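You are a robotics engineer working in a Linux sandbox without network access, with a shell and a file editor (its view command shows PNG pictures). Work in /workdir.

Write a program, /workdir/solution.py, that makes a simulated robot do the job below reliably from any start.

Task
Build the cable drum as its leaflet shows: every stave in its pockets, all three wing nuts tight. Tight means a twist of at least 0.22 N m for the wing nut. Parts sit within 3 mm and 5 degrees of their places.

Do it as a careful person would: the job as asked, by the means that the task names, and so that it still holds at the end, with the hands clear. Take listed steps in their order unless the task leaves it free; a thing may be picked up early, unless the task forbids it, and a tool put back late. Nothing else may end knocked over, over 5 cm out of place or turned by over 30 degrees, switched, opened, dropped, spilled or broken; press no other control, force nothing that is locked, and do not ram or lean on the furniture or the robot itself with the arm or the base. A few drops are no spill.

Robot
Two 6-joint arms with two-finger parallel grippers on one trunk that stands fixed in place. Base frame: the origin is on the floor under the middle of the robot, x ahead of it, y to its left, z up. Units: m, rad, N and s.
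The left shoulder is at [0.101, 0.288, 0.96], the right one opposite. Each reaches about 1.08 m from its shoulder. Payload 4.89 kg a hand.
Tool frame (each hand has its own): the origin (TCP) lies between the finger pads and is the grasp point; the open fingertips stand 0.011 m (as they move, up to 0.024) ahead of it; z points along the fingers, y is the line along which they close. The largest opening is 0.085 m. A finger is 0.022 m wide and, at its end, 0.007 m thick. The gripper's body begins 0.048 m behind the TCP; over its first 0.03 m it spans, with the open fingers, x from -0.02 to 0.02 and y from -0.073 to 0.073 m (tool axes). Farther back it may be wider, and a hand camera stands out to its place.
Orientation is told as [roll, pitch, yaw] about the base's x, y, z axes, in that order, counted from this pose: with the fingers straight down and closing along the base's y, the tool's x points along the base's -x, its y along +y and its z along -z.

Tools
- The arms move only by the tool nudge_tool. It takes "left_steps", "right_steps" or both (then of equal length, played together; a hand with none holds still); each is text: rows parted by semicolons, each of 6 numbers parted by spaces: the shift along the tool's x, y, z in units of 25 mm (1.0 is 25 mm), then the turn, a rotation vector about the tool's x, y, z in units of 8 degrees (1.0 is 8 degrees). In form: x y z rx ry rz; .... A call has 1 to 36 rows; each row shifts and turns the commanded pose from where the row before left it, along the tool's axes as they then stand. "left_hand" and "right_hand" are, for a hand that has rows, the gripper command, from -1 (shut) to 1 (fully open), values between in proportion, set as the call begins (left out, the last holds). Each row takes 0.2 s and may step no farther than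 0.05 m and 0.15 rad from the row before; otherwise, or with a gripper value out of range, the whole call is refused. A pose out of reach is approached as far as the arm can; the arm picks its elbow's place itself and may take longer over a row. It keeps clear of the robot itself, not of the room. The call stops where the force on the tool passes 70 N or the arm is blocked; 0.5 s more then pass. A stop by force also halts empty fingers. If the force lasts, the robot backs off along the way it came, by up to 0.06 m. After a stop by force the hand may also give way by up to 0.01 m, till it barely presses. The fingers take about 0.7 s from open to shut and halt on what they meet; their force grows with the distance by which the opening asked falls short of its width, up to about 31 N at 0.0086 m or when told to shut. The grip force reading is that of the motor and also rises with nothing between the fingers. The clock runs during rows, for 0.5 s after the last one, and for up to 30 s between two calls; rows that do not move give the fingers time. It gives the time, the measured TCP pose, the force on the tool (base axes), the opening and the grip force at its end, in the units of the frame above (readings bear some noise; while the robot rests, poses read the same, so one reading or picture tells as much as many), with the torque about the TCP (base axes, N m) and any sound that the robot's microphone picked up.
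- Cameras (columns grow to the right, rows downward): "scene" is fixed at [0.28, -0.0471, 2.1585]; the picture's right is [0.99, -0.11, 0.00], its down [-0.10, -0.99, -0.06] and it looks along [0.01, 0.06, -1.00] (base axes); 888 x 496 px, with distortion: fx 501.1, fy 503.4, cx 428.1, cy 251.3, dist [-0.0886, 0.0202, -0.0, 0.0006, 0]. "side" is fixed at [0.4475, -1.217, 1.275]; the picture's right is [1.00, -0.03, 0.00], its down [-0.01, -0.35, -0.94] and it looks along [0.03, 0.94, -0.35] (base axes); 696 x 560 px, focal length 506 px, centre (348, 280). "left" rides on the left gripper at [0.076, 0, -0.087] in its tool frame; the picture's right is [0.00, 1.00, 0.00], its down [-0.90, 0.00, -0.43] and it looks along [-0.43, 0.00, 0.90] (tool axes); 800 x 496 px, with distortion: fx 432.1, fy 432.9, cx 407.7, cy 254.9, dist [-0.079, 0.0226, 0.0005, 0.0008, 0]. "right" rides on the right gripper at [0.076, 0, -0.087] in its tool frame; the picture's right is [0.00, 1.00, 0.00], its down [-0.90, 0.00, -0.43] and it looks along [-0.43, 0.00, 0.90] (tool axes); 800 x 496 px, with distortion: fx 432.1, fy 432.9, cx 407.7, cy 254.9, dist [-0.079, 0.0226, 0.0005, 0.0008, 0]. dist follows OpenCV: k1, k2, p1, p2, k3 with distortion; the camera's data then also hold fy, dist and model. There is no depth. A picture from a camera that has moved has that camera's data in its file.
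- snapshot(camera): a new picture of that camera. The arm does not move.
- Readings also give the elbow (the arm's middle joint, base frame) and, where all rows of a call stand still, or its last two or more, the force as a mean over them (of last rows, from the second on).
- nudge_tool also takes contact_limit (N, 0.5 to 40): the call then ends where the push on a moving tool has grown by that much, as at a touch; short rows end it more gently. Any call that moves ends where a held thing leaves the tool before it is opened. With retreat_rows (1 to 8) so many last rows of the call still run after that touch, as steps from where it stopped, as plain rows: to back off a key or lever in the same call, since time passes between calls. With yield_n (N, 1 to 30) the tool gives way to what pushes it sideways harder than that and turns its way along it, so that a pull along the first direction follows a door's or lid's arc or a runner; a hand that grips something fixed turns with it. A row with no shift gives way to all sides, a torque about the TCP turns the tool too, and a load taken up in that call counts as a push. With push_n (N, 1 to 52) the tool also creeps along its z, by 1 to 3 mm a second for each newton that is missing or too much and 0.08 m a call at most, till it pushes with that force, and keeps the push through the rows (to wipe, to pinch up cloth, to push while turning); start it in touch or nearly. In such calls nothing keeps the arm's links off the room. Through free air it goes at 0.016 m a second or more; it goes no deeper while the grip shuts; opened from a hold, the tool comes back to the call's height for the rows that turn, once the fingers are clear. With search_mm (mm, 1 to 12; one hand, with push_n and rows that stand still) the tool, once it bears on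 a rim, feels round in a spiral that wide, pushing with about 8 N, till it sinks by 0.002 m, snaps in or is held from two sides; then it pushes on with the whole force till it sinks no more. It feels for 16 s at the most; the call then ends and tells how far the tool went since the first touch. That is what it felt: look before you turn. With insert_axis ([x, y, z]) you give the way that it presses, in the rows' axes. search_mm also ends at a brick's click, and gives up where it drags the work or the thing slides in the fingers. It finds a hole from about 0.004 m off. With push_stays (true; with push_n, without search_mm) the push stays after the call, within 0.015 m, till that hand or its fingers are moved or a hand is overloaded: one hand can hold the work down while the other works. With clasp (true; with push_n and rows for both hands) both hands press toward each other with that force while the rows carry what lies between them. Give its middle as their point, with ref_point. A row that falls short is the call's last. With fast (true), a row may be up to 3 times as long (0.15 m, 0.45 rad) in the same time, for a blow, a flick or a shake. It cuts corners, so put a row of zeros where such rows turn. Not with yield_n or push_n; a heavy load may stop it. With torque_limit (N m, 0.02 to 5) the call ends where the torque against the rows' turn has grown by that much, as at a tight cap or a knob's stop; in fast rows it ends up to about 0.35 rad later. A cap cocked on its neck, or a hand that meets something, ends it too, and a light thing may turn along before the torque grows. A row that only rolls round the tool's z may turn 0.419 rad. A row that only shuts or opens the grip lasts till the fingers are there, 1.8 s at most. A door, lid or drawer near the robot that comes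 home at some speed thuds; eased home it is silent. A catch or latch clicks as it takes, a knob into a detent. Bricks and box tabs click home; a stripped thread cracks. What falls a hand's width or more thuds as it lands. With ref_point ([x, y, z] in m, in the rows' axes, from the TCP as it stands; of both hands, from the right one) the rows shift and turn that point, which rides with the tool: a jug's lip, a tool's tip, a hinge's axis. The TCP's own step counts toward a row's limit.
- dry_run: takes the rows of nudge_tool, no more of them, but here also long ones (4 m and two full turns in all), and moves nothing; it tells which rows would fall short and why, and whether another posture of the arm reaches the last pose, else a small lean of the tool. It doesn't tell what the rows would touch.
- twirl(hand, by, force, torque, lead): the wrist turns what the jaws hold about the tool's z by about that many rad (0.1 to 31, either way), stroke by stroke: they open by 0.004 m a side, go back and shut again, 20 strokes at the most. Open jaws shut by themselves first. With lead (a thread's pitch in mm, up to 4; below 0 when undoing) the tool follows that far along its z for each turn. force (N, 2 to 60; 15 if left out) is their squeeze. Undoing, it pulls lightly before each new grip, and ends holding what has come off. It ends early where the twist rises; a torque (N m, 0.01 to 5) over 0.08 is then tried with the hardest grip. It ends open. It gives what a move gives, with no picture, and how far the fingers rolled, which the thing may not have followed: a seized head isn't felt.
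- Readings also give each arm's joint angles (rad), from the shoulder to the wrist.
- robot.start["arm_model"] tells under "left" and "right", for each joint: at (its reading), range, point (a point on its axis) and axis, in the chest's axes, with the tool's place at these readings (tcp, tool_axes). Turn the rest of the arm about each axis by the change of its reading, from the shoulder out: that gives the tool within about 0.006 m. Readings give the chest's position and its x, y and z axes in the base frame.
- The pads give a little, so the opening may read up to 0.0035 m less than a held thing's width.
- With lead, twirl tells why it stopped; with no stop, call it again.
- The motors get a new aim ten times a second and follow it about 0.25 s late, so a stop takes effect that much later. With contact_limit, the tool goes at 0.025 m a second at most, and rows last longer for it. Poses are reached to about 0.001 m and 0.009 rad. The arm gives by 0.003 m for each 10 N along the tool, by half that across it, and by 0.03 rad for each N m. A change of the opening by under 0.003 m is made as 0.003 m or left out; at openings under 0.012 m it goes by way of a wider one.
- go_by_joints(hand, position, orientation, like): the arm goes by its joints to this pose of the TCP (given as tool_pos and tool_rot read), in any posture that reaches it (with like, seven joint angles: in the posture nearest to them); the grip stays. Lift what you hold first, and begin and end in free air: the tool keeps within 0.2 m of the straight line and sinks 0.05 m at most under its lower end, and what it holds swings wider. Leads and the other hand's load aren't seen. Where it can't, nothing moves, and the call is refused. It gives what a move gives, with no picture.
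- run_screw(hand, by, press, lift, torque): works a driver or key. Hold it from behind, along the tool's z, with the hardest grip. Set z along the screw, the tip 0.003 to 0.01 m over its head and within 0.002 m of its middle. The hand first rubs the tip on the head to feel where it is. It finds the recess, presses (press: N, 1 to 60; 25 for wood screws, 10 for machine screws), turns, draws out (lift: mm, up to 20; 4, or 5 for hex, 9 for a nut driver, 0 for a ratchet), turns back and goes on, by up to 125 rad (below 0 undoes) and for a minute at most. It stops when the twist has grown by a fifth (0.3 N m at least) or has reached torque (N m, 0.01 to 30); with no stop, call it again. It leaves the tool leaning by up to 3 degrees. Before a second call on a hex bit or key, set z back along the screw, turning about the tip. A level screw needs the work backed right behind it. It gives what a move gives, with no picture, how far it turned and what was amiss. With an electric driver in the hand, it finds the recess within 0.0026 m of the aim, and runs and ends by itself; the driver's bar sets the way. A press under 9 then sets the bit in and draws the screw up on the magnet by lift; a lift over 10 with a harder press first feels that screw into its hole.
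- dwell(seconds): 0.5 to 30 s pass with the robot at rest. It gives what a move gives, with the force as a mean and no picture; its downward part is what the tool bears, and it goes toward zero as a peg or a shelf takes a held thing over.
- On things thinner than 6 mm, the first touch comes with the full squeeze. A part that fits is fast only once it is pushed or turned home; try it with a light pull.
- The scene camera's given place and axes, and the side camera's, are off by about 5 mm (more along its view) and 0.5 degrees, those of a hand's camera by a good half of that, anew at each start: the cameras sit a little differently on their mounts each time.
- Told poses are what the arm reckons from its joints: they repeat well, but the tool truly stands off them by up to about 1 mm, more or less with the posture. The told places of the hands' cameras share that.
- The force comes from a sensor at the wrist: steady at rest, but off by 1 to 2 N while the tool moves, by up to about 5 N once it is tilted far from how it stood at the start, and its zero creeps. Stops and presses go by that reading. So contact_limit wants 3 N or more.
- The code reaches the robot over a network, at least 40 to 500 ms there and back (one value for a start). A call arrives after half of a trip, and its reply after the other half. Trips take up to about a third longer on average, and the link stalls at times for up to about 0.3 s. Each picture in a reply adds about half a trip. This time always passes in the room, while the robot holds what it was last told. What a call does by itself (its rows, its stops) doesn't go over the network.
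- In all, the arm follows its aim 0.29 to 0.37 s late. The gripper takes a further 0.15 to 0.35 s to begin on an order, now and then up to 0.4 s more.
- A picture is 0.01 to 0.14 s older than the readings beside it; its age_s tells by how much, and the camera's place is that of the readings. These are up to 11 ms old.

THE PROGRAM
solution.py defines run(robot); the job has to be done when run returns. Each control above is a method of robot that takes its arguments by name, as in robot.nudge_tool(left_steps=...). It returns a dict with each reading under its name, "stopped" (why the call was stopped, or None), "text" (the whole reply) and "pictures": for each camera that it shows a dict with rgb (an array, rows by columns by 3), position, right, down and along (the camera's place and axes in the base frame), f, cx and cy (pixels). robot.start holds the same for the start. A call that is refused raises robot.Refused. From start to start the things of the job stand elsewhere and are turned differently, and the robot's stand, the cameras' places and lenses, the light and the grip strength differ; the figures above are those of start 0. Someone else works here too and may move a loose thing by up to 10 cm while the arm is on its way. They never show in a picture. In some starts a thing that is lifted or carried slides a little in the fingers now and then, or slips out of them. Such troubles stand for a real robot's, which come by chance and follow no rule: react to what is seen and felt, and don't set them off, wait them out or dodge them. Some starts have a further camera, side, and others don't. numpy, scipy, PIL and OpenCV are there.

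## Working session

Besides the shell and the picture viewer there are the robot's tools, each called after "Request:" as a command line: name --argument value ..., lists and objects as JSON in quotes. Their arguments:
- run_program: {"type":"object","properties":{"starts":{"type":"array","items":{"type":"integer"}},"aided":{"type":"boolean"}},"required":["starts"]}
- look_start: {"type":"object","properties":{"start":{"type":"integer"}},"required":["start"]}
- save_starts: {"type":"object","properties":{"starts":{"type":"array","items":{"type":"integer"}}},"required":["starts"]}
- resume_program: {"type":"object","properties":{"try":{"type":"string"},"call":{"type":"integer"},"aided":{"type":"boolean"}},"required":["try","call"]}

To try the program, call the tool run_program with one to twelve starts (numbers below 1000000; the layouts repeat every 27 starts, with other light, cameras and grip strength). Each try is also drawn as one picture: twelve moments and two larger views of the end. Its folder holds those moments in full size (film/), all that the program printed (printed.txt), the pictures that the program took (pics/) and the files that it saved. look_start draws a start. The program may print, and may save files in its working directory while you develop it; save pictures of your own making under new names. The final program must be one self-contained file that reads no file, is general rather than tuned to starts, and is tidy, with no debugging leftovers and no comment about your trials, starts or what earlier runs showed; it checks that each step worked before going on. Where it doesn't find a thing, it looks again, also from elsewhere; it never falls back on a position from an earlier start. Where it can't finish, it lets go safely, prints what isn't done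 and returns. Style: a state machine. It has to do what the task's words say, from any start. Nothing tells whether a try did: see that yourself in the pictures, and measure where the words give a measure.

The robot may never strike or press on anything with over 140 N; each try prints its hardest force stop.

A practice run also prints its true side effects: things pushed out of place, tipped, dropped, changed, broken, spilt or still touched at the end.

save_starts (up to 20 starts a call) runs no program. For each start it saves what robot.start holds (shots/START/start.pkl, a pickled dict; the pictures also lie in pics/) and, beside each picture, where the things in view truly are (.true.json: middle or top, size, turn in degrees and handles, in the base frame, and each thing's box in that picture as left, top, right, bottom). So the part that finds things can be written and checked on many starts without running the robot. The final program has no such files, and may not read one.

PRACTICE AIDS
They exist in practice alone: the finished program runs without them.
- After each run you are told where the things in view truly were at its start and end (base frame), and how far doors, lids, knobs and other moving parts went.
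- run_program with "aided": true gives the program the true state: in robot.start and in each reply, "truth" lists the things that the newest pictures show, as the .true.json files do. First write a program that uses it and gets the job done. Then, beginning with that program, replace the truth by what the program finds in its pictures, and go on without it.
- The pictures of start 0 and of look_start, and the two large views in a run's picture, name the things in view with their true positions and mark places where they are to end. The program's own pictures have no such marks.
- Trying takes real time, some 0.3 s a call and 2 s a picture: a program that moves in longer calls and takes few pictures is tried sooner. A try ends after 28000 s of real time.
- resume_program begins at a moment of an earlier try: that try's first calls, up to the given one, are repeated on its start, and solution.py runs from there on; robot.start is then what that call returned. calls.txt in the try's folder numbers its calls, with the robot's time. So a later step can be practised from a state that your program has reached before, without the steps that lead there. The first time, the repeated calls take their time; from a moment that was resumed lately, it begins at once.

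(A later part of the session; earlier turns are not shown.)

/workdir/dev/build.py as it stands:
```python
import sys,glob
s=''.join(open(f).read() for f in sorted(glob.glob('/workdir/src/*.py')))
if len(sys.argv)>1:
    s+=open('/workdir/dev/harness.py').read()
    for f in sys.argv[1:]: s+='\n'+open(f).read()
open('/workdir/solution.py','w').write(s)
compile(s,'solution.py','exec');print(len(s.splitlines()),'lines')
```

```bash
cd /workdir; grep -v "^  " runs/025_start104/debug.txt | cut -c1-220; python3 dev/calls.py 025_start104 1-20 | cut -c1-170; python3 dev/build.py; sed -n '/^# ---------------------------------------------------------------- pictures/,/^# ---------------------------------------------------------------- finding/p' solution.py | head -5; cat src/b_vision.py
```

```text
[0] PICK t 673.2 real 0 right washer [977.9 -69.4 753.7] [90.   0.  54.3] grasp [977.8 -76.4 774. ] [180.  -25.   54.3] 0.008 goal [ 857.9 -242.6  753.7] [90.   0.  31.8]
[6] STAGE t 688.9 real 24
[14] PICK t 698.5 real 46 right washer [ 858.3 -242.8  753.7] [90.   0.  30.3] grasp [ 860.3 -246.3  771. ] [180.    0.  120.3] 0.028 goal [ 856.9 -246.   750.4] [50.  0. 90.]
[20] STAGE t 710.1 real 59
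[28] PICK t 720.6 real 73 right washer [ 853.1 -245.7  739.7] [ 0.  0. 90.] grasp [ 853.1 -245.7  765. ] [-180.    0. -180.] 0.028
[33] SET_WASHER t 729.9 real 82
1 l r17 {} t 677.7 [478.6, 418.4, 1062.1] [0.2, 0.3, 0.4] F [0.4, 0.6, 0.0] T [-0.08, 0.05, 0.01] w 0.0376 0.0  
2 r r22 {'hand': -0.53} t 682.8 [977.4, -76.3, 819.0] [0.0, 25.0, -125.8] F [-0.7, 0.3, -0.1] T [-0.05, -0.04, -0.05] w 0.0196 0.1  
3 snap right
4 r r11 {'contact_limit': 6} t 685.8 [981.0, -75.3, 774.3] [-0.1, 25.0, -123.8] F [-0.8, 0.6, -0.7] T [-0.06, -0.08, -0.07] w 0.0196 0.1  
5 r r1 {'hand': -1.0} t 687.2 [981.0, -75.2, 774.3] [0.0, 25.0, -123.8] F [-0.7, 0.4, -0.8] T [-0.03, -0.07, -0.07] w 0.008 34.8  
6 r r5 {} t 688.9 [981.1, -75.3, 819.5] [0.0, 25.0, -123.7] F [0.3, 0.2, -0.9] T [-0.01, 0.05, -0.01] w 0.008 35.3  
7 r r7 {} t 691.0 [855.2, -249.1, 818.6] [-0.3, 25.0, -148.5] F [-0.2, 0.9, -0.3] T [-0.12, 0.02, -0.05] w 0.008 34.4  
8 snap right
9 r r3 {} t 692.4 [855.1, -248.7, 789.6] [0.1, 25.3, -147.7] F [0.4, 0.5, -0.6] T [-0.05, 0.09, 0.0] w 0.008 34.6  
10 r r9 {'contact_limit': 5} t 694.6 [855.1, -249.0, 774.6] [0.3, 24.9, -148.1] F [0.1, 0.0, 0.6] T [-0.02, 0.02, 0.02] w 0.008 34.6 stopped in row 8 (right hand): the fo
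11 r r2 {} t 695.6 [855.0, -249.0, 774.6] [0.3, 24.9, -148.1] F [0.0, -0.1, 0.5] T [-0.02, 0.04, 0.02] w 0.008 35.2  
12 r r1 {'hand': -0.53} t 696.9 [855.0, -249.0, 774.6] [0.3, 24.9, -148.1] F [-0.3, 0.0, 0.0] T [0.0, 0.0, 0.02] w 0.0204 0.1  
13 r r5 {} t 698.5 [854.7, -249.1, 820.1] [0.3, 24.9, -148.1] F [-0.2, -0.3, -0.8] T [0.05, -0.02, 0.02] w 0.0204 0.1  
14 snap right
15 r r4 {} t 700.4 [855.0, -248.9, 936.1] [0.0, 24.8, -148.3] F [0.0, 0.3, -0.6] T [-0.02, 0.01, -0.01] w 0.0204 0.1  
16 r r17 {'hand': -0.06} t 704.4 [860.3, -247.0, 816.0] [0.0, 0.0, -59.8] F [-0.2, 0.7, 0.6] T [-0.11, -0.01, 0.0] w 0.0404 0.0  
17 snap right
18 r r10 {'contact_limit': 6} t 707.2 [858.1, -246.2, 771.3] [-0.1, 0.0, -58.3] F [0.4, 0.4, 0.5] T [-0.05, 0.09, -0.01] w 0.0404 0.0  
19 r r1 {'hand': -1.0} t 708.4 [858.1, -246.2, 771.4] [-0.1, 0.0, -57.8] F [-0.1, 0.1, 0.6] T [-0.03, 0.04, 0.01] w 0.026 35.2  
20 r r5 {} t 710.1 [858.3, -246.1, 816.8] [-0.1, 0.0, -57.8] F [0.4, -0.2, -0.6] T [0.03, 0.09, 0.0] w 0.026 34.7  
2176 lines
# ---------------------------------------------------------------- pictures
MAT = np.array([0.63, 1.0, 0.83])               # colour of the bench mat once a camera's cast is taken out
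CHANNELS = {"red": (1, 0, 0),                   # wood against the mat and against holes
            "bare": (1, -MAT[0], 0),            # anything but the mat
            "warm": (0.5, 0.5, -(1 + MAT[0]) / (2 * MAT[2])),       # wood and brass against the mat


# ---------------------------------------------------------------- pictures
MAT = np.array([0.63, 1.0, 0.83])               # colour of the bench mat once a camera's cast is taken out
CHANNELS = {"red": (1, 0, 0),                   # wood against the mat and against holes
            "bare": (1, -MAT[0], 0),            # anything but the mat
            "warm": (0.5, 0.5, -(1 + MAT[0]) / (2 * MAT[2])),       # wood and brass against the mat
            "brass": (0.3, 0.3, -1)}            # brass and staves against the flanges


class View:
    """One picture of a hand camera, with the camera's pose in the base frame."""

    def __init__(self, picture, tool=Pose(), mount=CAMERA, width=OPEN, balance=(1, 1, 1)):
        self.rgb = cv2.GaussianBlur(picture["rgb"] * np.array(balance, np.float32), (0, 0), 0.7)
        self.focal = np.array([picture["f"], picture.get("fy", picture["f"])], float)
        self.centre = np.array([picture["cx"], picture["cy"]], float)
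        self.dist = np.array(picture.get("dist", np.zeros(5)), float)
        self.tool, self.camera = tool, tool @ mount
        self.images = {name: self.rgb @ np.array(weights, np.float32) for name, weights in CHANNELS.items()}
        light = cv2.GaussianBlur(self.rgb.max(2), (0, 0), 0.8) + 6
        bare, warm = (cv2.GaussianBlur(self.images[name], (0, 0), 0.8) / light for name in ("bare", "warm"))
        red, _, blue = cv2.split(cv2.GaussianBlur(self.rgb, (0, 0), 0.8))
        amber = np.clip(14 * (0.52 - blue / (red + 1)), -1, 1)      # staves and nuts are more amber than the flanges
        masks = {"is_warm": warm > 0.2, "is_grey": (bare > 0.13) & (warm <= 0.2), "is_mat": (bare <= 0.13) & (warm <= 0.2),
                 "is_amber": (warm > 0.2) & (amber > 0.3), "is_wood": (warm > 0.2) & (amber <= 0.3)}
        self.images.update({name: mask.astype(np.float32) for name, mask in masks.items()}, colour=self.rgb, amber=amber,
                           steel=100 * self.rgb.min(2) / (light + 2))
        self.shown = 1 - self.fill([tool(s) for s in finger_solids(width)], 1)
        self.shown[:3], self.shown[-3:], self.shown[:, :3], self.shown[:, -3:] = 0, 0, 0, 0

    def project(self, points):
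        q = (np.asarray(points) - self.camera.p) @ self.camera.R
        depth = np.maximum(q[..., 2], 1e-3)
        x, y = np.clip(q[..., 0] / depth, -3, 3), np.clip(q[..., 1] / depth, -3, 3)
        r = x * x + y * y
        k1, k2, p1, p2, k3 = self.dist
        gain = 1 + r * (k1 + r * (k2 + r * k3))
        return np.stack([x * gain + 2 * p1 * x * y + p2 * (r + 2 * x * x),
                         y * gain + p1 * (r + 2 * y * y) + 2 * p2 * x * y], -1) * self.focal + self.centre

    @staticmethod
    def sample(image, pixels):
        grid = np.asarray(pixels, np.float32)
        flat = grid.reshape(-1, grid.shape[-2], 2)
        values = cv2.remap(image, flat[..., 0], flat[..., 1], cv2.INTER_LINEAR, borderValue=0)
        return values.reshape(grid.shape[:-1] + image.shape[2:])

    def fill(self, solids, grow):
        """Mask of convex solids, given by their corners in the base frame."""
        mask = np.zeros(self.rgb.shape[:2], np.uint8)
        for corners in solids:
            hull = cv2.convexHull(np.round(self.project(corners) * 8).astype(np.int32))
            cv2.fillConvexPoly(mask, hull, 1, shift=3)
        return cv2.dilate(mask, np.ones((2 * grow + 1,) * 2, np.uint8)).astype(np.float32)

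    def behind(self, solids, grow=2):
        """The same view without what these solids hide."""
        view = copy.copy(self)
        view.shown = self.shown * (1 - self.fill(solids, grow))
        return view


def gather(views, points, *names):
    """The mean of each named image at these points over the views that show them, and how many views do."""
    sums = np.zeros((len(names) + 1,) + np.shape(points)[:-1], np.float32)
    for view in views:
        pixels = view.project(points)
        shown = view.sample(view.shown, pixels) > 0.99
        sums += np.array([view.sample(view.images[name], pixels) for name in names] + [shown]) * shown
    return (*(sums[:-1] / np.maximum(sums[-1], 1)), sums[-1])


def share(views, points, name):
    """The mean of an image over the points of each set, as far as they are shown."""
    values, count = gather(views, points, name)
    return (values * count).sum(-1) / np.maximum(count.sum(-1), 1)


# ---------------------------------------------------------------- shapes
def line(a, b, count, bright, margin=0.08):
    """Points of an edge, each with the edge's direction and the way to its brighter side."""
    a, b = np.array(a, float), np.array(b, float)
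    return np.array([[a + (b - a) * t, unit(b - a), bright] for t in np.linspace(margin, 1 - margin, count)])


def circle(centre, radius, count, bright):
    return np.array([[centre + e * radius, np.cross(EZ, e), bright * e] for e in ring(count)])


def rectangle(pose, half_x, half_y, counts, bright):
    edges = []
    for s in (1, -1):
        edges.append(line(pose((-half_x, s * half_y, 0)), pose((half_x, s * half_y, 0)), counts[0], s * bright * pose.R[:, 1]))
        edges.append(line(pose((s * half_x, -half_y, 0)), pose((s * half_x, half_y, 0)), counts[1], s * bright * pose.R[:, 0], 0.25))
    return np.concatenate(edges)


class Drawing:
    """A part known by fixed edges, which show in one channel."""

    def __init__(self, channel, edges):
        self.channel, self.fixed = channel, np.concatenate(edges)

    def edges(self, view, pose):
        return self.fixed


class Outline:
    """A part known by the outline of a few convex pieces."""

    def __init__(self, channel, pieces):
        self.channel, self.pieces = channel, pieces

    def edges(self, view, pose):
        eye = pose.inv()(view.camera.p)
        flats = [view.project(pose(p)).astype(np.float32) for p in self.pieces]
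        orders = [cv2.convexHull(f, returnPoints=False).ravel() for f in flats]
        found = []
        for k, (piece, flat, order) in enumerate(zip(self.pieces, flats, orders)):
            others = [f[o] for j, (f, o) in enumerate(zip(flats, orders)) if j != k]
            for i, j in zip(order, np.roll(order, -1)):
                count = int(min(16, np.ceil(np.linalg.norm(flat[j] - flat[i]) / 4 - 0.3)))
                if count < 1:
                    continue
                along = unit(piece[j] - piece[i])
                inward = unit(np.cross(along, piece[i] - eye))
                inward *= np.sign(inward @ (piece.mean(0) - piece[i]))
                for t in (np.arange(count) + 0.5) / count:
                    pixel = tuple(map(float, flat[i] + (flat[j] - flat[i]) * t))
                    if all(cv2.pointPolygonTest(o, pixel, True) < -2 for o in others):
                        found.append([piece[i] + (piece[j] - piece[i]) * t, along, inward])
        return np.array(found).reshape(-1, 3, 3)


class Block:
    """A convex part known by all the edges that face the camera."""

    def __init__(self, corners):
        hull = ConvexHull(corners)
        self.channel = "colour"
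        self.creases = [(*corners[np.intersect1d(hull.simplices[i], hull.simplices[j])], hull.equations[[i, j]])
                        for i, near in enumerate(hull.neighbors) for j in near
                        if i < j and hull.equations[i, :3] @ hull.equations[j, :3] < 0.999]

    def edges(self, view, pose):
        eye, found = pose.inv()(view.camera.p), [np.zeros((0, 3, 3))]
        for a, b, planes in self.creases:
            count = int(min(12, np.linalg.norm(np.subtract(*view.project(pose([a, b])))) / 4))
            if count > 2 and (planes @ np.r_[eye, 1] > 0.001).any():
                found.append(line(a, b, count, unit(np.cross(b - a, a - eye))))
        return np.concatenate(found)


def finger_edges():
    """The light strip on each open finger and the far edges of its pad, in the tool frame."""
    half, tip, root = 0.0426, 0.011, -0.0265
    edges = []
    for s in (1, -1):
        inner, outer = s * (half + 0.00144), s * (half + 0.0065)
        edges += [line((FINGER_HALF, inner, root), (FINGER_HALF, inner, tip - 0.002), 14, s * EY),
                  line((FINGER_HALF, outer, root), (FINGER_HALF, outer, tip - 0.002), 14, -s * EY),
                  line((FINGER_HALF, inner, root), (FINGER_HALF, outer, root), 7, EZ, 0.2),
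                  line((-FINGER_HALF, s * half, root), (-FINGER_HALF, s * half, tip - 0.002), 14, EX),
                  line((-0.008, s * half, tip), (0.008, s * half, tip), 7, EZ)]
    return edges


def nut_pieces():
    """Origin in the middle of the base, z up the bore, x along the wings."""
    wing = np.array([[7.1, 3.0], [14.9, 7.4], [19.0, 14.3], [18.1, 20.1], [12.2, 21.2], [5.2, 10.0]]) / 1000
    hub = np.r_[ring(16) * 0.0086, ring(16) * 0.0072 + EZ * 0.0102]
    return [hub] + [np.array([[s * u, v, h] for u, h in wing for v in (-0.0022, 0.0022)]) for s in (1, -1)]


def stave_corners():
    """Origin in the middle, x along the width, y through the thickness, z along the length."""
    w, t, h = STAVE_W / 2, STAVE_T / 2, STAVE_L / 2
    return np.r_[box((-w, w), (-t, t), (BEVEL_L - h, h - BEVEL_L)), box((BEVEL - w, w - BEVEL), (BEVEL - t, t - BEVEL), (-h, h))]


PIECES = {"stave": [stave_corners()], "nut": nut_pieces(), "washer": [cylinder(WASHER_R, 0, WASHER_T)],
          "cover": [cylinder(FLANGE_R, -FLANGE_T, 0, n=48), cylinder(BUSH_R, 0, BUSH_H)],
          "base": [cylinder(FLANGE_R, -FLANGE_T, 0, n=48)] + [cylinder(BOLT_R, 0, BOLT_H, b, 8) for b in BOLTS],
          "rack": [box((-RACK_HALF[0], RACK_HALF[0]), (-RACK_HALF[1], RACK_HALF[1]), (0, RACK_H))]}

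FINGERS = Drawing("colour", finger_edges())
RIM = Drawing("red", [circle(ORIGIN, FLANGE_R, 90, -1)])
POCKET_RING = Drawing("red", [rectangle(p.at_height(0), POCKET_L / 2, POCKET_W / 2, (8, 3), 1) for p in POCKETS])
BASE = Drawing("red", [RIM.fixed, POCKET_RING.fixed, circle(ORIGIN, AXLE_R, 20, 1)])
COVER = Drawing("red", [RIM.fixed] + [circle(b, HOLE_R, 20, 1) for b in BOLTS])
BOLT_END = Outline("steel", [np.r_[cylinder(BOLT_R, 0, BOLT_OUT - 0.003), ring(24) * TIP_R + EZ * BOLT_OUT]])
BOLT_ENDS = Outline("steel", [BOLT_END.pieces[0] + b + EZ * COVER_H for b in BOLTS])
RACK = Outline("bare", PIECES["rack"])
RACKED = Drawing("red", [rectangle(s.raised(STAVE_L / 2), (STAVE_W - BEVEL) / 2, (STAVE_T - BEVEL) / 2, (6, 2), -1) for s in SLOTS]
                 + [rectangle(s.at_height(RACK_H), POCKET_L / 2, POCKET_W / 2, (6, 2), 1) for s in SLOTS])
WASHER = Drawing("steel", [circle(EZ * WASHER_T, WASHER_R - 0.0002, 48, -1), circle(EZ * WASHER_T, WASHER_BORE, 20, 1)])
# On edge, a washer's faces mirror the ground and only the top of its rim shows.
WASHER_ON_EDGE = Drawing("steel", [[[e * WASHER_R + EZ * z, np.cross(EZ, e), bright * EZ] for e in ring(48) if e[1] > 0.6]
                                   for z, bright in ((0, 1), (WASHER_T, -1))])
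NUT = Outline("brass", PIECES["nut"])
STAVE = Block(stave_corners())


# ---------------------------------------------------------------- fitting shapes to pictures
def seek(view, shape, pose, reach):
    """Look across each of the shape's edges for the strongest step in the picture."""
    edges = shape.edges(view, pose)
    if len(edges):
        edges = edges[view.sample(view.shown, view.project(pose(edges[:, 0]))) > 0.99]
    if not len(edges):
        return np.zeros((0, 3)), np.zeros((0, 2)), np.zeros((0, 2)), 0
    pixels = view.project(pose(edges[:, 0]))
    along = unit(view.project(pose(edges[:, 0] + 1e-4 * edges[:, 1])) - pixels)
    normal = along[:, ::-1] * (1, -1)
    side = ((view.project(pose(edges[:, 0] + 1e-4 * edges[:, 2])) - pixels) * normal).sum(1)
    normal[side < 0] *= -1
    steps = np.arange(-reach - 1.5, reach + 1.6, 0.5)
    lines = pixels[:, None] + steps[None, :, None] * normal[:, None]
    profile = np.mean([view.sample(view.images[shape.channel], lines + k * along[:, None]) for k in (-1.2, 0, 1.2)], axis=0)
    slope = profile[:, 2:] - profile[:, :-2]
    if slope.ndim == 3:
        slope = np.linalg.norm(slope, axis=2)
    rows, peak = np.arange(len(slope)), slope[:, 1:-1].argmax(1) + 1
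    before, top, after = slope[rows, peak - 1], slope[rows, peak], slope[rows, peak + 1]
    offset = steps[peak + 1] + 0.25 * (before - after) / np.minimum(before - 2 * top + after, -1e-6)
    good = (top > 2.5) & (top >= before) & (top >= after)
    return edges[good, 0], (pixels + normal * offset[:, None])[good], normal[good], len(edges)


Fit = namedtuple("Fit", "pose support count")
ON_PLANE = np.array([0.004, 0.004, 0, 0, 0, 0.05])


def fit(views, shape, pose, slack, reaches=(6, 3, 2), frame=None):
    """Move the shape onto the edges seen. slack: how far it may shift and turn along the frame's axes (0: not)."""
    slack = np.array(slack, float)
    free = np.eye(6)[slack > 0] * slack[slack > 0, None]
    x = np.zeros(len(free))
    frame = frame or pose
    within = frame.inv() @ pose

    def posed(x):
        return frame.nudged(x @ free) @ within

    def misses(x):
        now = posed(x)
        return np.concatenate([((v.project(now(p)) - q) * n).sum(1) for v, (p, q, n, _) in zip(views, seen)])

    for reach in reaches:
        seen = [seek(v, shape, posed(x), reach) for v in views]
        for scale in (reach / 2, reach / 3, reach / 4, reach / 4):
            r = misses(x)
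            J = np.array([(misses(x + 1e-3 * e) - r) * 1e3 for e in np.eye(len(x))]).T
            weight = 0.5 / (1 + (r / scale) ** 2)
            x = x - np.linalg.solve(J.T @ (J * weight[:, None]) + np.eye(len(x)), J.T @ (r * weight) + x)
    count = int((np.abs(misses(x)) < 0.9).sum())
    return Fit(posed(x), count / max(1, sum(s[3] for s in seen)), count)


def best_fit(fits):
    return max(fits, key=lambda f: f.count * f.support)


def in_colour(shape):
    """The same shape, sought by any step in colour: sharper, but only for a close start."""
    shape = copy.copy(shape)
    shape.channel = "colour"
    return shape


def track(views, shape, pose, slack, frame=None):
    """A fit from a start that is a few pixels off at the most."""
    rough = fit(views, shape, pose, slack, (5, 3), frame)
    fine = fit(views, in_colour(shape), rough.pose, np.array(slack) / 2, (2,), rough.pose @ pose.inv() @ (frame or pose))
    return fine if fine.support > 0.8 * rough.support else rough


def best_guess(views, shape, guesses, step, limit=25):
    """The pose under which the two sides of the shape's edges differ most."""
    frames = np.array([np.r_[g.R.T, [g.p]] for g in guesses])
    score = np.zeros(len(guesses))
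    for view in views:
        edges = shape.edges(view, guesses[len(guesses) // 2])
        if len(edges):
            sides = [view.project(np.c_[edges[:, 0] + s * edges[:, 2], np.ones(len(edges))] @ frames) for s in (step, -step)]
            bright, dark = (view.sample(view.images[shape.channel], pixels) for pixels in sides)
            contrast = np.linalg.norm(bright - dark, axis=2) if bright.ndim == 3 else bright - dark
            shown = np.minimum(*(view.sample(view.shown, pixels) for pixels in sides)) > 0.99
            score += (np.clip(contrast, -limit / 4, limit) * shown).sum(1)
    return guesses[score.argmax()]


def around(pose, *spans, frame=None):
    """Poses on a grid about this one; a span is (axis of the frame, 0 to 5; reach; step)."""
    frame = frame or pose
    within = frame.inv() @ pose
    twists = np.zeros((1, 6))
    for axis, reach, step in spans:
        count = round(reach / step)
        twists = (twists[:, None] + np.outer(np.arange(-count, count + 1) * step, np.eye(6)[axis])).reshape(-1, 6)
    turns = Rotation.from_rotvec(twists[:, 3:]).as_matrix()
    return [frame @ Pose(t[:3], R) @ within for t, R in zip(twists, turns)]


def placed(p, R, points):
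    """The points under each of many poses, which are given as an array of places and an array of turns."""
    return points @ R.transpose(0, 2, 1) + p[:, None]


def evolve(score, p, R, shift, turn, flock=200, brood=12):
    """Random search: the best poses of each region are shaken ever more gently. Gives (score, pose), the best first."""
    rng, value = np.random.default_rng(0), score(p, R)
    order = np.argsort(-value)
    regions = np.round(np.c_[p / (3 * shift), np.abs(R[:, 2]) / (3 * turn)])
    order = order[np.sort(np.unique(regions[order], axis=0, return_index=True)[1])]
    for scale in np.geomspace(1, 0.06, 30):
        order = order[:int(flock * max(scale, 0.3))]
        p, R, value = p[order], R[order], value[order]
        ps = np.repeat(p, brood, 0) + rng.normal(0, shift * scale, (len(p) * brood, 3))
        Rs = Rotation.from_rotvec(rng.normal(0, turn * scale, ps.shape)).as_matrix() @ np.repeat(R, brood, 0)
        values = score(ps, Rs)
        best = values.reshape(-1, brood).argmax(1) + np.arange(len(p)) * brood
        better = values[best] > value
        p[better], R[better], value[better] = ps[best[better]], Rs[best[better]], values[best[better]]
        order = np.argsort(-value)
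    return [(value[i], Pose(p[i], R[i])) for i in order]


def find_mount(pictures):
    """Where the camera truly sits on its hand, from the open fingers in its pictures."""
    views = [View(p) for p in pictures]
    for view in views:
        view.shown = np.ones_like(view.shown)
        view.images["light"] = 60 * np.log(view.rgb.min(2) + 10)
    strips = Drawing("light", [FINGERS.fixed[FINGERS.fixed[:, 0, 0] == FINGER_HALF]])
    shifts = around(Pose(), (0, 0.009, 0.0006), (1, 0.009, 0.0006), (2, 0.009, 0.0015))
    slack = [0.005] * 3 + [0.004] * 3
    rough = fit(views, FINGERS, best_guess(views, strips, shifts, 0.0008), slack, (4, 2)).pose
    found = max((fit(views, FINGERS, pose, slack, (3, 2, 2)) for pose in around(rough, (2, 0.009, 0.0015))), key=lambda f: f.count)
    return found.pose.inv() @ CAMERA if found.support > 0.8 else None


def find_balance(pictures):
    """Gains that give the bench mat its true colour in this camera's pictures."""
    rgb = np.concatenate([cv2.blur(v.rgb, (7, 7))[v.shown > 0] for v in map(View, pictures)])
    mat = rgb[(rgb[:, 0] < 0.75 * rgb[:, 1]) & (rgb[:, 2] < 1.05 * rgb[:, 1]) & (rgb[:, 1] > 25)]
    return MAT / np.median(mat / mat[:, 1:2], axis=0) if len(mat) > 20000 else None
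```

```bash
cd /workdir; cp -r src src_026; python3 dev/build.py; md5sum solution.py; python3 -m pyflakes solution.py 2>&1 | head; grep -n "open(\|pickle\|truth\|dbg" solution.py
```

```text
2176 lines
b223e33770ff458944ea481b485fd809  solution.py
python3.13: No module named pyflakes
```

Request:
run_program --starts '[127,128,129,130,131,132,133,134]'

```text
start 127: the program ran to its end; ended at 1194 s after 568 calls; force stops 0; side effects: none; picture: runs/026_start127/film.png
truly, at the start (base frame, m): bolted drum flange middle [0.902, -0.066, 0.806], turned 4.0 degrees; bushed drum flange middle [0.81, -0.355, 0.783], turned -90.0 degrees; drum stave middle [0.82, 0.163, 0.796], turned -90.0 degrees; drum stave middle [0.82, 0.235, 0.796], turned -90.0 degrees; drum stave middle [0.82, 0.307, 0.796], turned -90.0 degrees; drum stave middle [0.875, 0.163, 0.796], turned -90.0 degrees; drum stave middle [0.875, 0.235, 0.796], turned -90.0 degrees; drum stave middle [0.875, 0.307, 0.796], turned -90.0 degrees; drum stave middle [0.93, 0.163, 0.796], turned -90.0 degrees; drum stave middle [0.93, 0.235, 0.796], turned -90.0 degrees; drum stave middle [0.93, 0.307, 0.796], turned -90.0 degrees; thick washer middle [0.699, 0.168, 0.744], turned -71.0 degrees; thick washer middle [0.676, 0.017, 0.744], turned 41.0 degrees; thick washer middle [1.013, 0.287, 0.744], turned -176.0 degrees; wing nut middle [0.673, 0.297, 0.748], turned 52.0 degrees; wing nut middle [0.757, 0.381, 0.748], turned 96.0 degrees
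truly, at the end (base frame, m): bolted drum flange middle [0.744, -0.004, 0.806], turned -34.0 degrees; bushed drum flange middle [0.745, -0.004, 0.854], turned -34.0 degrees; drum stave middle [0.753, -0.079, 0.797], turned -173.0 degrees; drum stave middle [0.805, 0.04, 0.797], turned -54.0 degrees; drum stave middle [0.676, 0.026, 0.797], turned -114.0 degrees; drum stave middle [0.798, -0.056, 0.797], turned -134.0 degrees; drum stave middle [0.762, 0.069, 0.797], turned -13.0 degrees; drum stave middle [0.672, -0.025, 0.797], turned -73.0 degrees; drum stave middle [0.819, -0.009, 0.797], turned -94.0 degrees; drum stave middle [0.711, 0.063, 0.797], turned 27.0 degrees; drum stave middle [0.703, -0.067, 0.797], turned 146.0 degrees; thick washer middle [0.766, -0.048, 0.858], turned 139.0 degrees; thick washer middle [0.772, 0.038, 0.858], turned 149.0 degrees; thick washer middle [0.695, -0.001, 0.858], turned -59.0 degrees; wing nut middle [0.694, -0.001, 0.872], turned -28.0 degrees; wing nut middle [0.767, -0.049, 0.872], turned -39.0 degrees
PICK: the stave has slipped
START_NUT: the nut sits askew in the fingers
The drum is built.

start 128: the program ran to its end; ended at 1478 s after 636 calls; force stops 0; side effects: none; picture: runs/026_start128/film.png
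truly, at the start (base frame, m): bolted drum flange middle [0.879, -0.071, 0.806], turned 176.0 degrees; bushed drum flange middle [0.81, -0.355, 0.783], turned -90.0 degrees; drum stave middle [0.82, 0.163, 0.796], turned -90.0 degrees; drum stave middle [0.82, 0.235, 0.796], turned -90.0 degrees; drum stave middle [0.82, 0.307, 0.796], turned -90.0 degrees; drum stave middle [0.875, 0.163, 0.796], turned -90.0 degrees; drum stave middle [0.875, 0.235, 0.796], turned -90.0 degrees; drum stave middle [0.875, 0.307, 0.796], turned -90.0 degrees; drum stave middle [0.93, 0.163, 0.796], turned -90.0 degrees; drum stave middle [0.93, 0.235, 0.796], turned -90.0 degrees; drum stave middle [0.93, 0.307, 0.796], turned -90.0 degrees; thick washer middle [1.036, 0.167, 0.744], turned -179.0 degrees; thick washer middle [1.045, 0.328, 0.744], turned -76.0 degrees; thick washer middle [0.715, 0.412, 0.744], turned 12.0 degrees; wing nut middle [0.67, 0.329, 0.748], turned 52.0 degrees; wing nut middle [0.632, 0.395, 0.748], turned -26.0 degrees
truly, at the end (base frame, m): bolted drum flange middle [0.747, 0.0, 0.806], turned -176.0 degrees; bushed drum flange middle [0.747, 0.0, 0.854], turned -56.0 degrees; drum stave middle [0.725, -0.072, 0.797], turned -16.0 degrees; drum stave middle [0.82, 0.018, 0.797], turned -76.0 degrees; drum stave middle [0.695, 0.054, 0.797], turned -136.0 degrees; drum stave middle [0.777, -0.069, 0.797], turned 24.0 degrees; drum stave middle [0.791, 0.06, 0.797], turned -36.0 degrees; drum stave middle [0.672, 0.008, 0.797], turned -96.0 degrees; drum stave middle [0.814, -0.033, 0.797], turned -116.0 degrees; drum stave middle [0.742, 0.075, 0.797], turned 4.0 degrees; drum stave middle [0.684, -0.042, 0.797], turned -56.0 degrees; thick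 washer middle [0.702, 0.022, 0.858], turned -116.0 degrees; thick washer middle [0.75, -0.05, 0.858], turned -154.0 degrees; thick washer middle [0.789, 0.027, 0.858], turned 45.0 degrees; wing nut middle [0.702, 0.022, 0.872], turned -43.0 degrees; wing nut middle [0.75, -0.05, 0.872], turned -41.0 degrees
STAGE: the washer has slipped
SET_WASHER: the washer has slipped
The drum is built.

start 129: the program ran to its end; ended at 1332 s after 528 calls; force stops 0; side effects: none; picture: runs/026_start129/film.png
truly, at the start (base frame, m): bolted drum flange middle [0.849, -0.075, 0.806], turned 95.0 degrees; bushed drum flange middle [0.81, -0.355, 0.783], turned -90.0 degrees; drum stave middle [0.82, 0.163, 0.796], turned -90.0 degrees; drum stave middle [0.82, 0.235, 0.796], turned -90.0 degrees; drum stave middle [0.82, 0.307, 0.796], turned -90.0 degrees; drum stave middle [0.875, 0.163, 0.796], turned -90.0 degrees; drum stave middle [0.875, 0.235, 0.796], turned -90.0 degrees; drum stave middle [0.875, 0.307, 0.796], turned -90.0 degrees; drum stave middle [0.93, 0.163, 0.796], turned -90.0 degrees; drum stave middle [0.93, 0.235, 0.796], turned -90.0 degrees; drum stave middle [0.93, 0.307, 0.796], turned -90.0 degrees; thick washer middle [0.985, 0.116, 0.744], turned 13.0 degrees; thick washer middle [0.707, 0.273, 0.744], turned 82.0 degrees; thick washer middle [0.766, 0.221, 0.744], turned -13.0 degrees; wing nut middle [0.684, 0.113, 0.748], turned -48.0 degrees; wing nut middle [0.64, -0.039, 0.748], turned 71.0 degrees
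truly, at the end (base frame, m): bolted drum flange middle [0.747, -0.001, 0.806], turned 74.0 degrees; bushed drum flange middle [0.747, -0.001, 0.854], turned -46.0 degrees; drum stave middle [0.739, -0.076, 0.797], turned 174.0 degrees; drum stave middle [0.815, 0.03, 0.797], turned 114.0 degrees; drum stave middle [0.685, 0.043, 0.797], turned -126.0 degrees; drum stave middle [0.789, -0.063, 0.797], turned -146.0 degrees; drum stave middle [0.779, 0.066, 0.797], turned -26.0 degrees; drum stave middle [0.672, -0.006, 0.797], turned -86.0 degrees; drum stave middle [0.819, -0.021, 0.797], turned -106.0 degrees; drum stave middle [0.728, 0.072, 0.797], turned 14.0 degrees; drum stave middle [0.693, -0.053, 0.797], turned -46.0 degrees; thick washer middle [0.759, -0.049, 0.858], turned 126.0 degrees; thick washer middle [0.782, 0.035, 0.858], turned 126.0 degrees; thick washer middle [0.698, 0.013, 0.858], turned 122.0 degrees; wing nut middle [0.698, 0.013, 0.872], turned 151.0 degrees; wing nut middle [0.782, 0.034, 0.872], turned -152.0 degrees
PICK: the washer is not where it was
The drum is built.

start 130: the program ran to its end; ended at 1020 s after 503 calls; force stops 0; side effects: none; picture: runs/026_start130/film.png
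truly, at the start (base frame, m): bolted drum flange middle [0.883, -0.057, 0.806], turned -86.0 degrees; bushed drum flange middle [0.81, -0.355, 0.783], turned -90.0 degrees; drum stave middle [0.82, 0.163, 0.796], turned -90.0 degrees; drum stave middle [0.82, 0.235, 0.796], turned -90.0 degrees; drum stave middle [0.82, 0.307, 0.796], turned -90.0 degrees; drum stave middle [0.875, 0.163, 0.796], turned -90.0 degrees; drum stave middle [0.875, 0.235, 0.796], turned -90.0 degrees; drum stave middle [0.875, 0.307, 0.796], turned -90.0 degrees; drum stave middle [0.93, 0.163, 0.796], turned -90.0 degrees; drum stave middle [0.93, 0.235, 0.796], turned -90.0 degrees; drum stave middle [0.93, 0.307, 0.796], turned -90.0 degrees; thick washer middle [0.713, 0.091, 0.744], turned 56.0 degrees; thick washer middle [0.68, 0.232, 0.744], turned 126.0 degrees; thick washer middle [1.049, 0.244, 0.744], turned -122.0 degrees; wing nut middle [0.749, 0.155, 0.748], turned -153.0 degrees; wing nut middle [0.641, 0.1, 0.748], turned -11.0 degrees
truly, at the end (base frame, m): bolted drum flange middle [0.744, -0.005, 0.806], turned -71.0 degrees; bushed drum flange middle [0.744, -0.005, 0.854], turned -71.0 degrees; drum stave middle [0.756, -0.079, 0.797], turned -171.0 degrees; drum stave middle [0.803, 0.043, 0.797], turned -51.0 degrees; drum stave middle [0.673, 0.021, 0.797], turned 69.0 degrees; drum stave middle [0.801, -0.054, 0.797], turned -131.0 degrees; drum stave middle [0.758, 0.068, 0.797], turned -11.0 degrees; drum stave middle [0.673, -0.03, 0.797], turned -70.0 degrees; drum stave middle [0.819, -0.006, 0.797], turned -91.0 degrees; drum stave middle [0.708, 0.061, 0.797], turned -150.0 degrees; drum stave middle [0.706, -0.069, 0.797], turned 149.0 degrees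; thick washer middle [0.707, 0.028, 0.858], turned 173.0 degrees; thick washer middle [0.791, 0.012, 0.858], turned 177.0 degrees; thick washer middle [0.734, -0.055, 0.858], turned -33.0 degrees; wing nut middle [0.791, 0.012, 0.872], turned 168.0 degrees; wing nut middle [0.706, 0.028, 0.872], turned 156.0 degrees
The drum is built.

start 131: the program ran to its end; ended at 1742 s after 695 calls; force stops 0; side effects: none; picture: runs/026_start131/film.png
truly, at the start (base frame, m): bolted drum flange middle [0.777, -0.063, 0.806], turned -1.0 degrees; bushed drum flange middle [0.81, -0.355, 0.783], turned -90.0 degrees; drum stave middle [0.82, 0.163, 0.796], turned -90.0 degrees; drum stave middle [0.82, 0.235, 0.796], turned -90.0 degrees; drum stave middle [0.82, 0.307, 0.796], turned -90.0 degrees; drum stave middle [0.875, 0.163, 0.796], turned -90.0 degrees; drum stave middle [0.875, 0.235, 0.796], turned -90.0 degrees; drum stave middle [0.875, 0.307, 0.796], turned -90.0 degrees; drum stave middle [0.93, 0.163, 0.796], turned -90.0 degrees; drum stave middle [0.93, 0.235, 0.796], turned -90.0 degrees; drum stave middle [0.93, 0.307, 0.796], turned -90.0 degrees; thick washer middle [0.944, 0.036, 0.744], turned 62.0 degrees; thick washer middle [1.021, 0.003, 0.744], turned -161.0 degrees; thick washer middle [0.767, 0.103, 0.744], turned -58.0 degrees; wing nut middle [0.657, 0.216, 0.748], turned -145.0 degrees; wing nut middle [0.691, 0.329, 0.748], turned -107.0 degrees
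truly, at the end (base frame, m): bolted drum flange middle [0.716, -0.067, 0.806], turned 46.0 degrees; bushed drum flange middle [0.81, -0.355, 0.783], turned -90.0 degrees; drum stave middle [0.77, -0.12, 0.797], turned -134.0 degrees; drum stave middle [0.724, -0.142, 0.797], turned 6.0 degrees; drum stave middle [0.644, -0.087, 0.797], turned -74.0 degrees; drum stave middle [0.791, -0.073, 0.797], turned -94.0 degrees; drum stave middle [0.684, 0.001, 0.797], turned 26.0 degrees; drum stave middle [0.674, -0.129, 0.797], turned -34.0 degrees; drum stave middle [0.777, -0.024, 0.797], turned -54.0 degrees; drum stave middle [0.648, -0.036, 0.797], turned -114.0 degrees; drum stave middle [0.722, -0.044, 0.761], turned 23.0 degrees; thick washer middle [0.706, 0.266, 0.744], turned 73.0 degrees; thick washer middle [0.696, -0.493, 0.744], turned 169.0 degrees; thick washer middle [0.724, 0.206, 0.744], turned 18.0 degrees; wing nut middle [0.657, 0.216, 0.748], turned -145.0 degrees; wing nut middle [0.691, 0.329, 0.748], turned -107.0 degrees
STAGE: the washer has slipped
SET_STAVE: the stave has slipped
No stave is in sight and in reach; the drum is drawn aside.
No stave is in sight and in reach; the drum is drawn aside.
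No stave is in sight and in reach; the drum is drawn aside.
No stave is in sight and in reach; the drum is drawn aside.
No stave is in sight and in reach; the drum is drawn aside.
No stave is in sight and in reach; the drum is drawn aside.
Not done: 1 staves, 1 top flange, 3 washers and 3 nuts are not in place; 3 nuts are not tight.

start 132: the program ran to its end; ended at 1067 s after 487 calls; force stops 0; side effects: none; picture: runs/026_start132/film.png
truly, at the start (base frame, m): bolted drum flange middle [0.865, -0.052, 0.806], turned -84.0 degrees; bushed drum flange middle [0.81, -0.355, 0.783], turned -90.0 degrees; drum stave middle [0.82, 0.163, 0.796], turned -90.0 degrees; drum stave middle [0.82, 0.235, 0.796], turned -90.0 degrees; drum stave middle [0.82, 0.307, 0.796], turned -90.0 degrees; drum stave middle [0.875, 0.163, 0.796], turned -90.0 degrees; drum stave middle [0.875, 0.235, 0.796], turned -90.0 degrees; drum stave middle [0.875, 0.307, 0.796], turned -90.0 degrees; drum stave middle [0.93, 0.163, 0.796], turned -90.0 degrees; drum stave middle [0.93, 0.235, 0.796], turned -90.0 degrees; drum stave middle [0.93, 0.307, 0.796], turned -90.0 degrees; thick washer middle [0.689, -0.032, 0.744], turned -163.0 degrees; thick washer middle [0.7, 0.133, 0.744], turned 42.0 degrees; thick washer middle [0.638, 0.348, 0.744], turned -165.0 degrees; wing nut middle [0.64, 0.137, 0.748], turned -63.0 degrees; wing nut middle [0.741, 0.408, 0.748], turned -157.0 degrees
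truly, at the end (base frame, m): bolted drum flange middle [0.743, -0.01, 0.806], turned -72.0 degrees; bushed drum flange middle [0.743, -0.01, 0.854], turned -72.0 degrees; drum stave middle [0.754, -0.084, 0.797], turned -172.0 degrees; drum stave middle [0.802, 0.037, 0.797], turned -52.0 degrees; drum stave middle [0.673, 0.018, 0.797], turned -112.0 degrees; drum stave middle [0.798, -0.06, 0.797], turned -132.0 degrees; drum stave middle [0.759, 0.064, 0.797], turned -12.0 degrees; drum stave middle [0.671, -0.033, 0.797], turned -72.0 degrees; drum stave middle [0.818, -0.013, 0.797], turned -92.0 degrees; drum stave middle [0.708, 0.057, 0.797], turned -152.0 degrees; drum stave middle [0.703, -0.073, 0.797], turned 148.0 degrees; thick washer middle [0.791, 0.006, 0.858], turned 130.0 degrees; thick washer middle [0.706, 0.024, 0.858], turned -110.0 degrees; thick washer middle [0.732, -0.059, 0.858], turned -58.0 degrees; wing nut middle [0.705, 0.024, 0.872], turned 150.0 degrees; wing nut middle [0.732, -0.059, 0.872], turned -37.0 degrees
The drum is built.

start 133: the program ran to its end; ended at 1059 s after 518 calls; force stops 0; side effects: none; picture: runs/026_start133/film.png
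truly, at the start (base frame, m): bolted drum flange middle [0.856, -0.054, 0.806], turned -87.0 degrees; bushed drum flange middle [0.81, -0.355, 0.783], turned -90.0 degrees; drum stave middle [0.82, 0.163, 0.796], turned -90.0 degrees; drum stave middle [0.82, 0.235, 0.796], turned -90.0 degrees; drum stave middle [0.82, 0.307, 0.796], turned -90.0 degrees; drum stave middle [0.875, 0.163, 0.796], turned -90.0 degrees; drum stave middle [0.875, 0.235, 0.796], turned -90.0 degrees; drum stave middle [0.875, 0.307, 0.796], turned -90.0 degrees; drum stave middle [0.93, 0.163, 0.796], turned -90.0 degrees; drum stave middle [0.93, 0.235, 0.796], turned -90.0 degrees; drum stave middle [0.93, 0.307, 0.796], turned -90.0 degrees; thick washer middle [0.657, -0.105, 0.744], turned 54.0 degrees; thick washer middle [0.629, 0.087, 0.744], turned -121.0 degrees; thick washer middle [0.69, 0.122, 0.744], turned 10.0 degrees; wing nut middle [0.749, 0.374, 0.748], turned 149.0 degrees; wing nut middle [0.691, 0.02, 0.748], turned 70.0 degrees
truly, at the end (base frame, m): bolted drum flange middle [0.744, -0.004, 0.806], turned -68.0 degrees; bushed drum flange middle [0.744, -0.004, 0.854], turned -68.0 degrees; drum stave middle [0.759, -0.077, 0.797], turned -168.0 degrees; drum stave middle [0.8, 0.046, 0.797], turned -48.0 degrees; drum stave middle [0.673, 0.019, 0.797], turned -108.0 degrees; drum stave middle [0.803, -0.05, 0.797], turned -128.0 degrees; drum stave middle [0.755, 0.07, 0.797], turned -8.0 degrees; drum stave middle [0.675, -0.032, 0.797], turned -68.0 degrees; drum stave middle [0.819, -0.002, 0.797], turned -88.0 degrees; drum stave middle [0.704, 0.059, 0.797], turned -148.0 degrees; drum stave middle [0.708, -0.07, 0.797], turned 152.0 degrees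; thick washer middle [0.704, 0.027, 0.858], turned -152.0 degrees; thick washer middle [0.737, -0.053, 0.858], turned -167.0 degrees; thick washer middle [0.791, 0.014, 0.858], turned 106.0 degrees; wing nut middle [0.737, -0.054, 0.872], turned -40.0 degrees; wing nut middle [0.79, 0.015, 0.872], turned 148.0 degrees
The drum is built.

start 134: the program ran to its end; ended at 1432 s after 594 calls; force stops 0; side effects: none; picture: runs/026_start134/film.png
truly, at the start (base frame, m): bolted drum flange middle [0.871, -0.071, 0.806], turned -96.0 degrees; bushed drum flange middle [0.81, -0.355, 0.783], turned -90.0 degrees; drum stave middle [0.82, 0.163, 0.796], turned -90.0 degrees; drum stave middle [0.82, 0.235, 0.796], turned -90.0 degrees; drum stave middle [0.82, 0.307, 0.796], turned -90.0 degrees; drum stave middle [0.875, 0.163, 0.796], turned -90.0 degrees; drum stave middle [0.875, 0.235, 0.796], turned -90.0 degrees; drum stave middle [0.875, 0.307, 0.796], turned -90.0 degrees; drum stave middle [0.93, 0.163, 0.796], turned -90.0 degrees; drum stave middle [0.93, 0.235, 0.796], turned -90.0 degrees; drum stave middle [0.93, 0.307, 0.796], turned -90.0 degrees; thick washer middle [0.738, 0.122, 0.744], turned -17.0 degrees; thick washer middle [1.068, 0.294, 0.744], turned 121.0 degrees; thick washer middle [0.696, 0.179, 0.744], turned 138.0 degrees; wing nut middle [0.717, 0.259, 0.748], turned -88.0 degrees; wing nut middle [0.664, 0.239, 0.748], turned -112.0 degrees
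truly, at the end (base frame, m): bolted drum flange middle [0.748, -0.001, 0.806], turned -72.0 degrees; bushed drum flange middle [0.748, -0.002, 0.854], turned -73.0 degrees; drum stave middle [0.758, -0.076, 0.797], turned -172.0 degrees; drum stave middle [0.808, 0.045, 0.797], turned -53.0 degrees; drum stave middle [0.679, 0.027, 0.797], turned -113.0 degrees; drum stave middle [0.804, -0.052, 0.797], turned -132.0 degrees; drum stave middle [0.765, 0.072, 0.797], turned -12.0 degrees; drum stave middle [0.677, -0.024, 0.797], turned -73.0 degrees; drum stave middle [0.823, -0.005, 0.797], turned -93.0 degrees; drum stave middle [0.714, 0.065, 0.797], turned -153.0 degrees; drum stave middle [0.708, -0.065, 0.797], turned 148.0 degrees; thick washer middle [0.796, 0.014, 0.858], turned 23.0 degrees; thick washer middle [0.712, 0.032, 0.858], turned -156.0 degrees; thick washer middle [0.738, -0.05, 0.858], turned -55.0 degrees; wing nut middle [0.738, -0.05, 0.872], turned -27.0 degrees; wing nut middle [0.711, 0.032, 0.872], turned -17.0 degrees
PICK: the fingers missed the nut
PICK: the fingers missed the nut
The drum is built.
```

```bash
cd /workdir; ls runs/026_start131 runs/026_start131/pics | head -20; ls runs/026_start131/pics/*.png | wc -l; ls runs/026_start131/pics/*.png | sed 's/.*\///' | tr '\n' ' '; grep -c . runs/026_start131/calls.txt; cat dev/mont.py; cat runs/026_start131/pics/050_*.json
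```

```text
runs/026_start131:
calls.txt
film
film.png
pics
printed.txt
solution.py

runs/026_start131/pics:
000_left.json
000_left.png
000_right.json
000_right.png
000_scene.json
000_scene.png
000_side.json
000_side.png
003_right.json
003_right.png
006_right.json
215
000_left.png 000_right.png 000_scene.png 000_side.png 003_right.png 006_right.png 008_right.png 012_left.png 014_left.png 017_left.png 019_left.png 027_left.png 040_right.png 043_right.png 045_right.png 048_right.png 052_left.png 054_left.png 057_left.png 059_left.png 062_left.png 068_left.png 075_left.png 077_left.png 083_left.png 090_left.png 094_right.png 102_right.png 105_right.png 112_right.png 118_right.png 122_left.png 128_left.png 137_left.png 143_left.png 156_left.png 161_left.png 170_left.png 179_left.png 191_left.png 196_left.png 202_left.png 210_left.png 215_left.png 226_left.png 232_left.png 241_left.png 247_left.png 256_left.png 262_left.png 269_right.png 271_right.png 274_right.png 277_left.png 279_left.png 281_left.png 283_left.png 287_right.png 289_right.png 291_right.png 293_right.png 296_left.png 298_left.png 300_left.png 302_left.png 305_left.png 310_left.png 317_left.png 332_right.png 334_right.png 336_right.png 338_right.png 342_left.png 344_left.png 346_left.png 348_left.png 351_right.png 354_right.png 356_right.png 359_left.png 361_left.png 363_left.png 365_left.png 369_right.png 371_right.png 374_left.png 376_left.png 378_left.png 388_right.png 390_right.png 392_right.png 395_left.png 397_left.png 399_left.png 401_left.png 405_right.png 407_right.png 409_right.png 411_right.png 414_left.png 416_left.png 418_left.png 420_left.png 424_right.png 426_right.png 429_left.png 431_left.png 433_left.png 446_right.png 448_right.png 450_right.png 452_right.png 455_left.png 457_left.png 459_left.png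 461_left.png 471_right.png 473_right.png 475_right.png 478_left.png 480_left.png 482_left.png 484_left.png 488_right.png 490_right.png 492_right.png 494_right.png 497_left.png 499_left.png 501_left.png 503_left.png 507_right.png 509_right.png 512_left.png 514_left.png 516_left.png 528_right.png 530_right.png 532_right.png 534_right.png 537_left.png 539_left.png 541_left.png 543_left.png 554_right.png 556_right.png 558_right.png 561_left.png 563_left.png 565_left.png 567_left.png 570_right.png 572_right.png 574_right.png 577_right.png 580_left.png 582_left.png 584_left.png 586_left.png 589_right.png 591_right.png 594_left.png 596_left.png 598_left.png 609_right.png 611_right.png 613_right.png 615_right.png 618_left.png 620_left.png 622_left.png 624_left.png 627_right.png 629_right.png 631_right.png 635_left.png 637_left.png 639_left.png 641_left.png 644_right.png 646_right.png 649_left.png 651_left.png 653_left.png 666_right.png 668_right.png 670_right.png 673_left.png 675_left.png 677_left.png 679_left.png 682_right.png 684_right.png 686_right.png 688_right.png 691_left.png 693_left.png 696_left.png 698_left.png 701_right.png 703_right.png 706_left.png 708_left.png 710_left.png 722_right.png 724_right.png 726_right.png 728_right.png 731_left.png 733_left.png 735_left.png 737_left.png 740_right.png 745_right.png 751_right.png 695
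import sys,cv2,numpy as np
d=sys.argv[1];cols=int(sys.argv[2]);sc=float(sys.argv[3]);names=sys.argv[4:]
ims=[]
for n in names:
    crop=None
    if ':' in n: n,c=n.split(':');crop=list(map(int,c.split(',')))
    i=cv2.imread(f'{d}/{n}'+('' if n.endswith('.png') else '.png'))
    if crop:i=i[crop[1]:crop[3],crop[0]:crop[2]]
    i=cv2.resize(i,None,fx=sc,fy=sc,interpolation=cv2.INTER_CUBIC if sc>1 else cv2.INTER_AREA)
    cv2.putText(i,n[-22:],(3,14),0,0.5,(0,255,255),1);ims.append(i)
H=max(i.shape[0] for i in ims);W=max(i.shape[1] for i in ims)
ims=[cv2.copyMakeBorder(i,0,H-i.shape[0],0,W-i.shape[1],0) for i in ims]
while len(ims)%cols:ims.append(ims[0]*0)
cv2.imwrite('/workdir/v/a.png',np.vstack([np.hstack(ims[k:k+cols]) for k in range(0,len(ims),cols)]))cat: 'runs/026_start131/pics/050_*.json': No such file or directory
```

```bash
cd /workdir; python3 dev/mont.py runs/026_start131/pics 3 0.62 262_left 271_right 277_left 281_left 283_left 302_left 305_left 310_left 317_left 334_right 348_left 365_left
```

```text
(no output)
```

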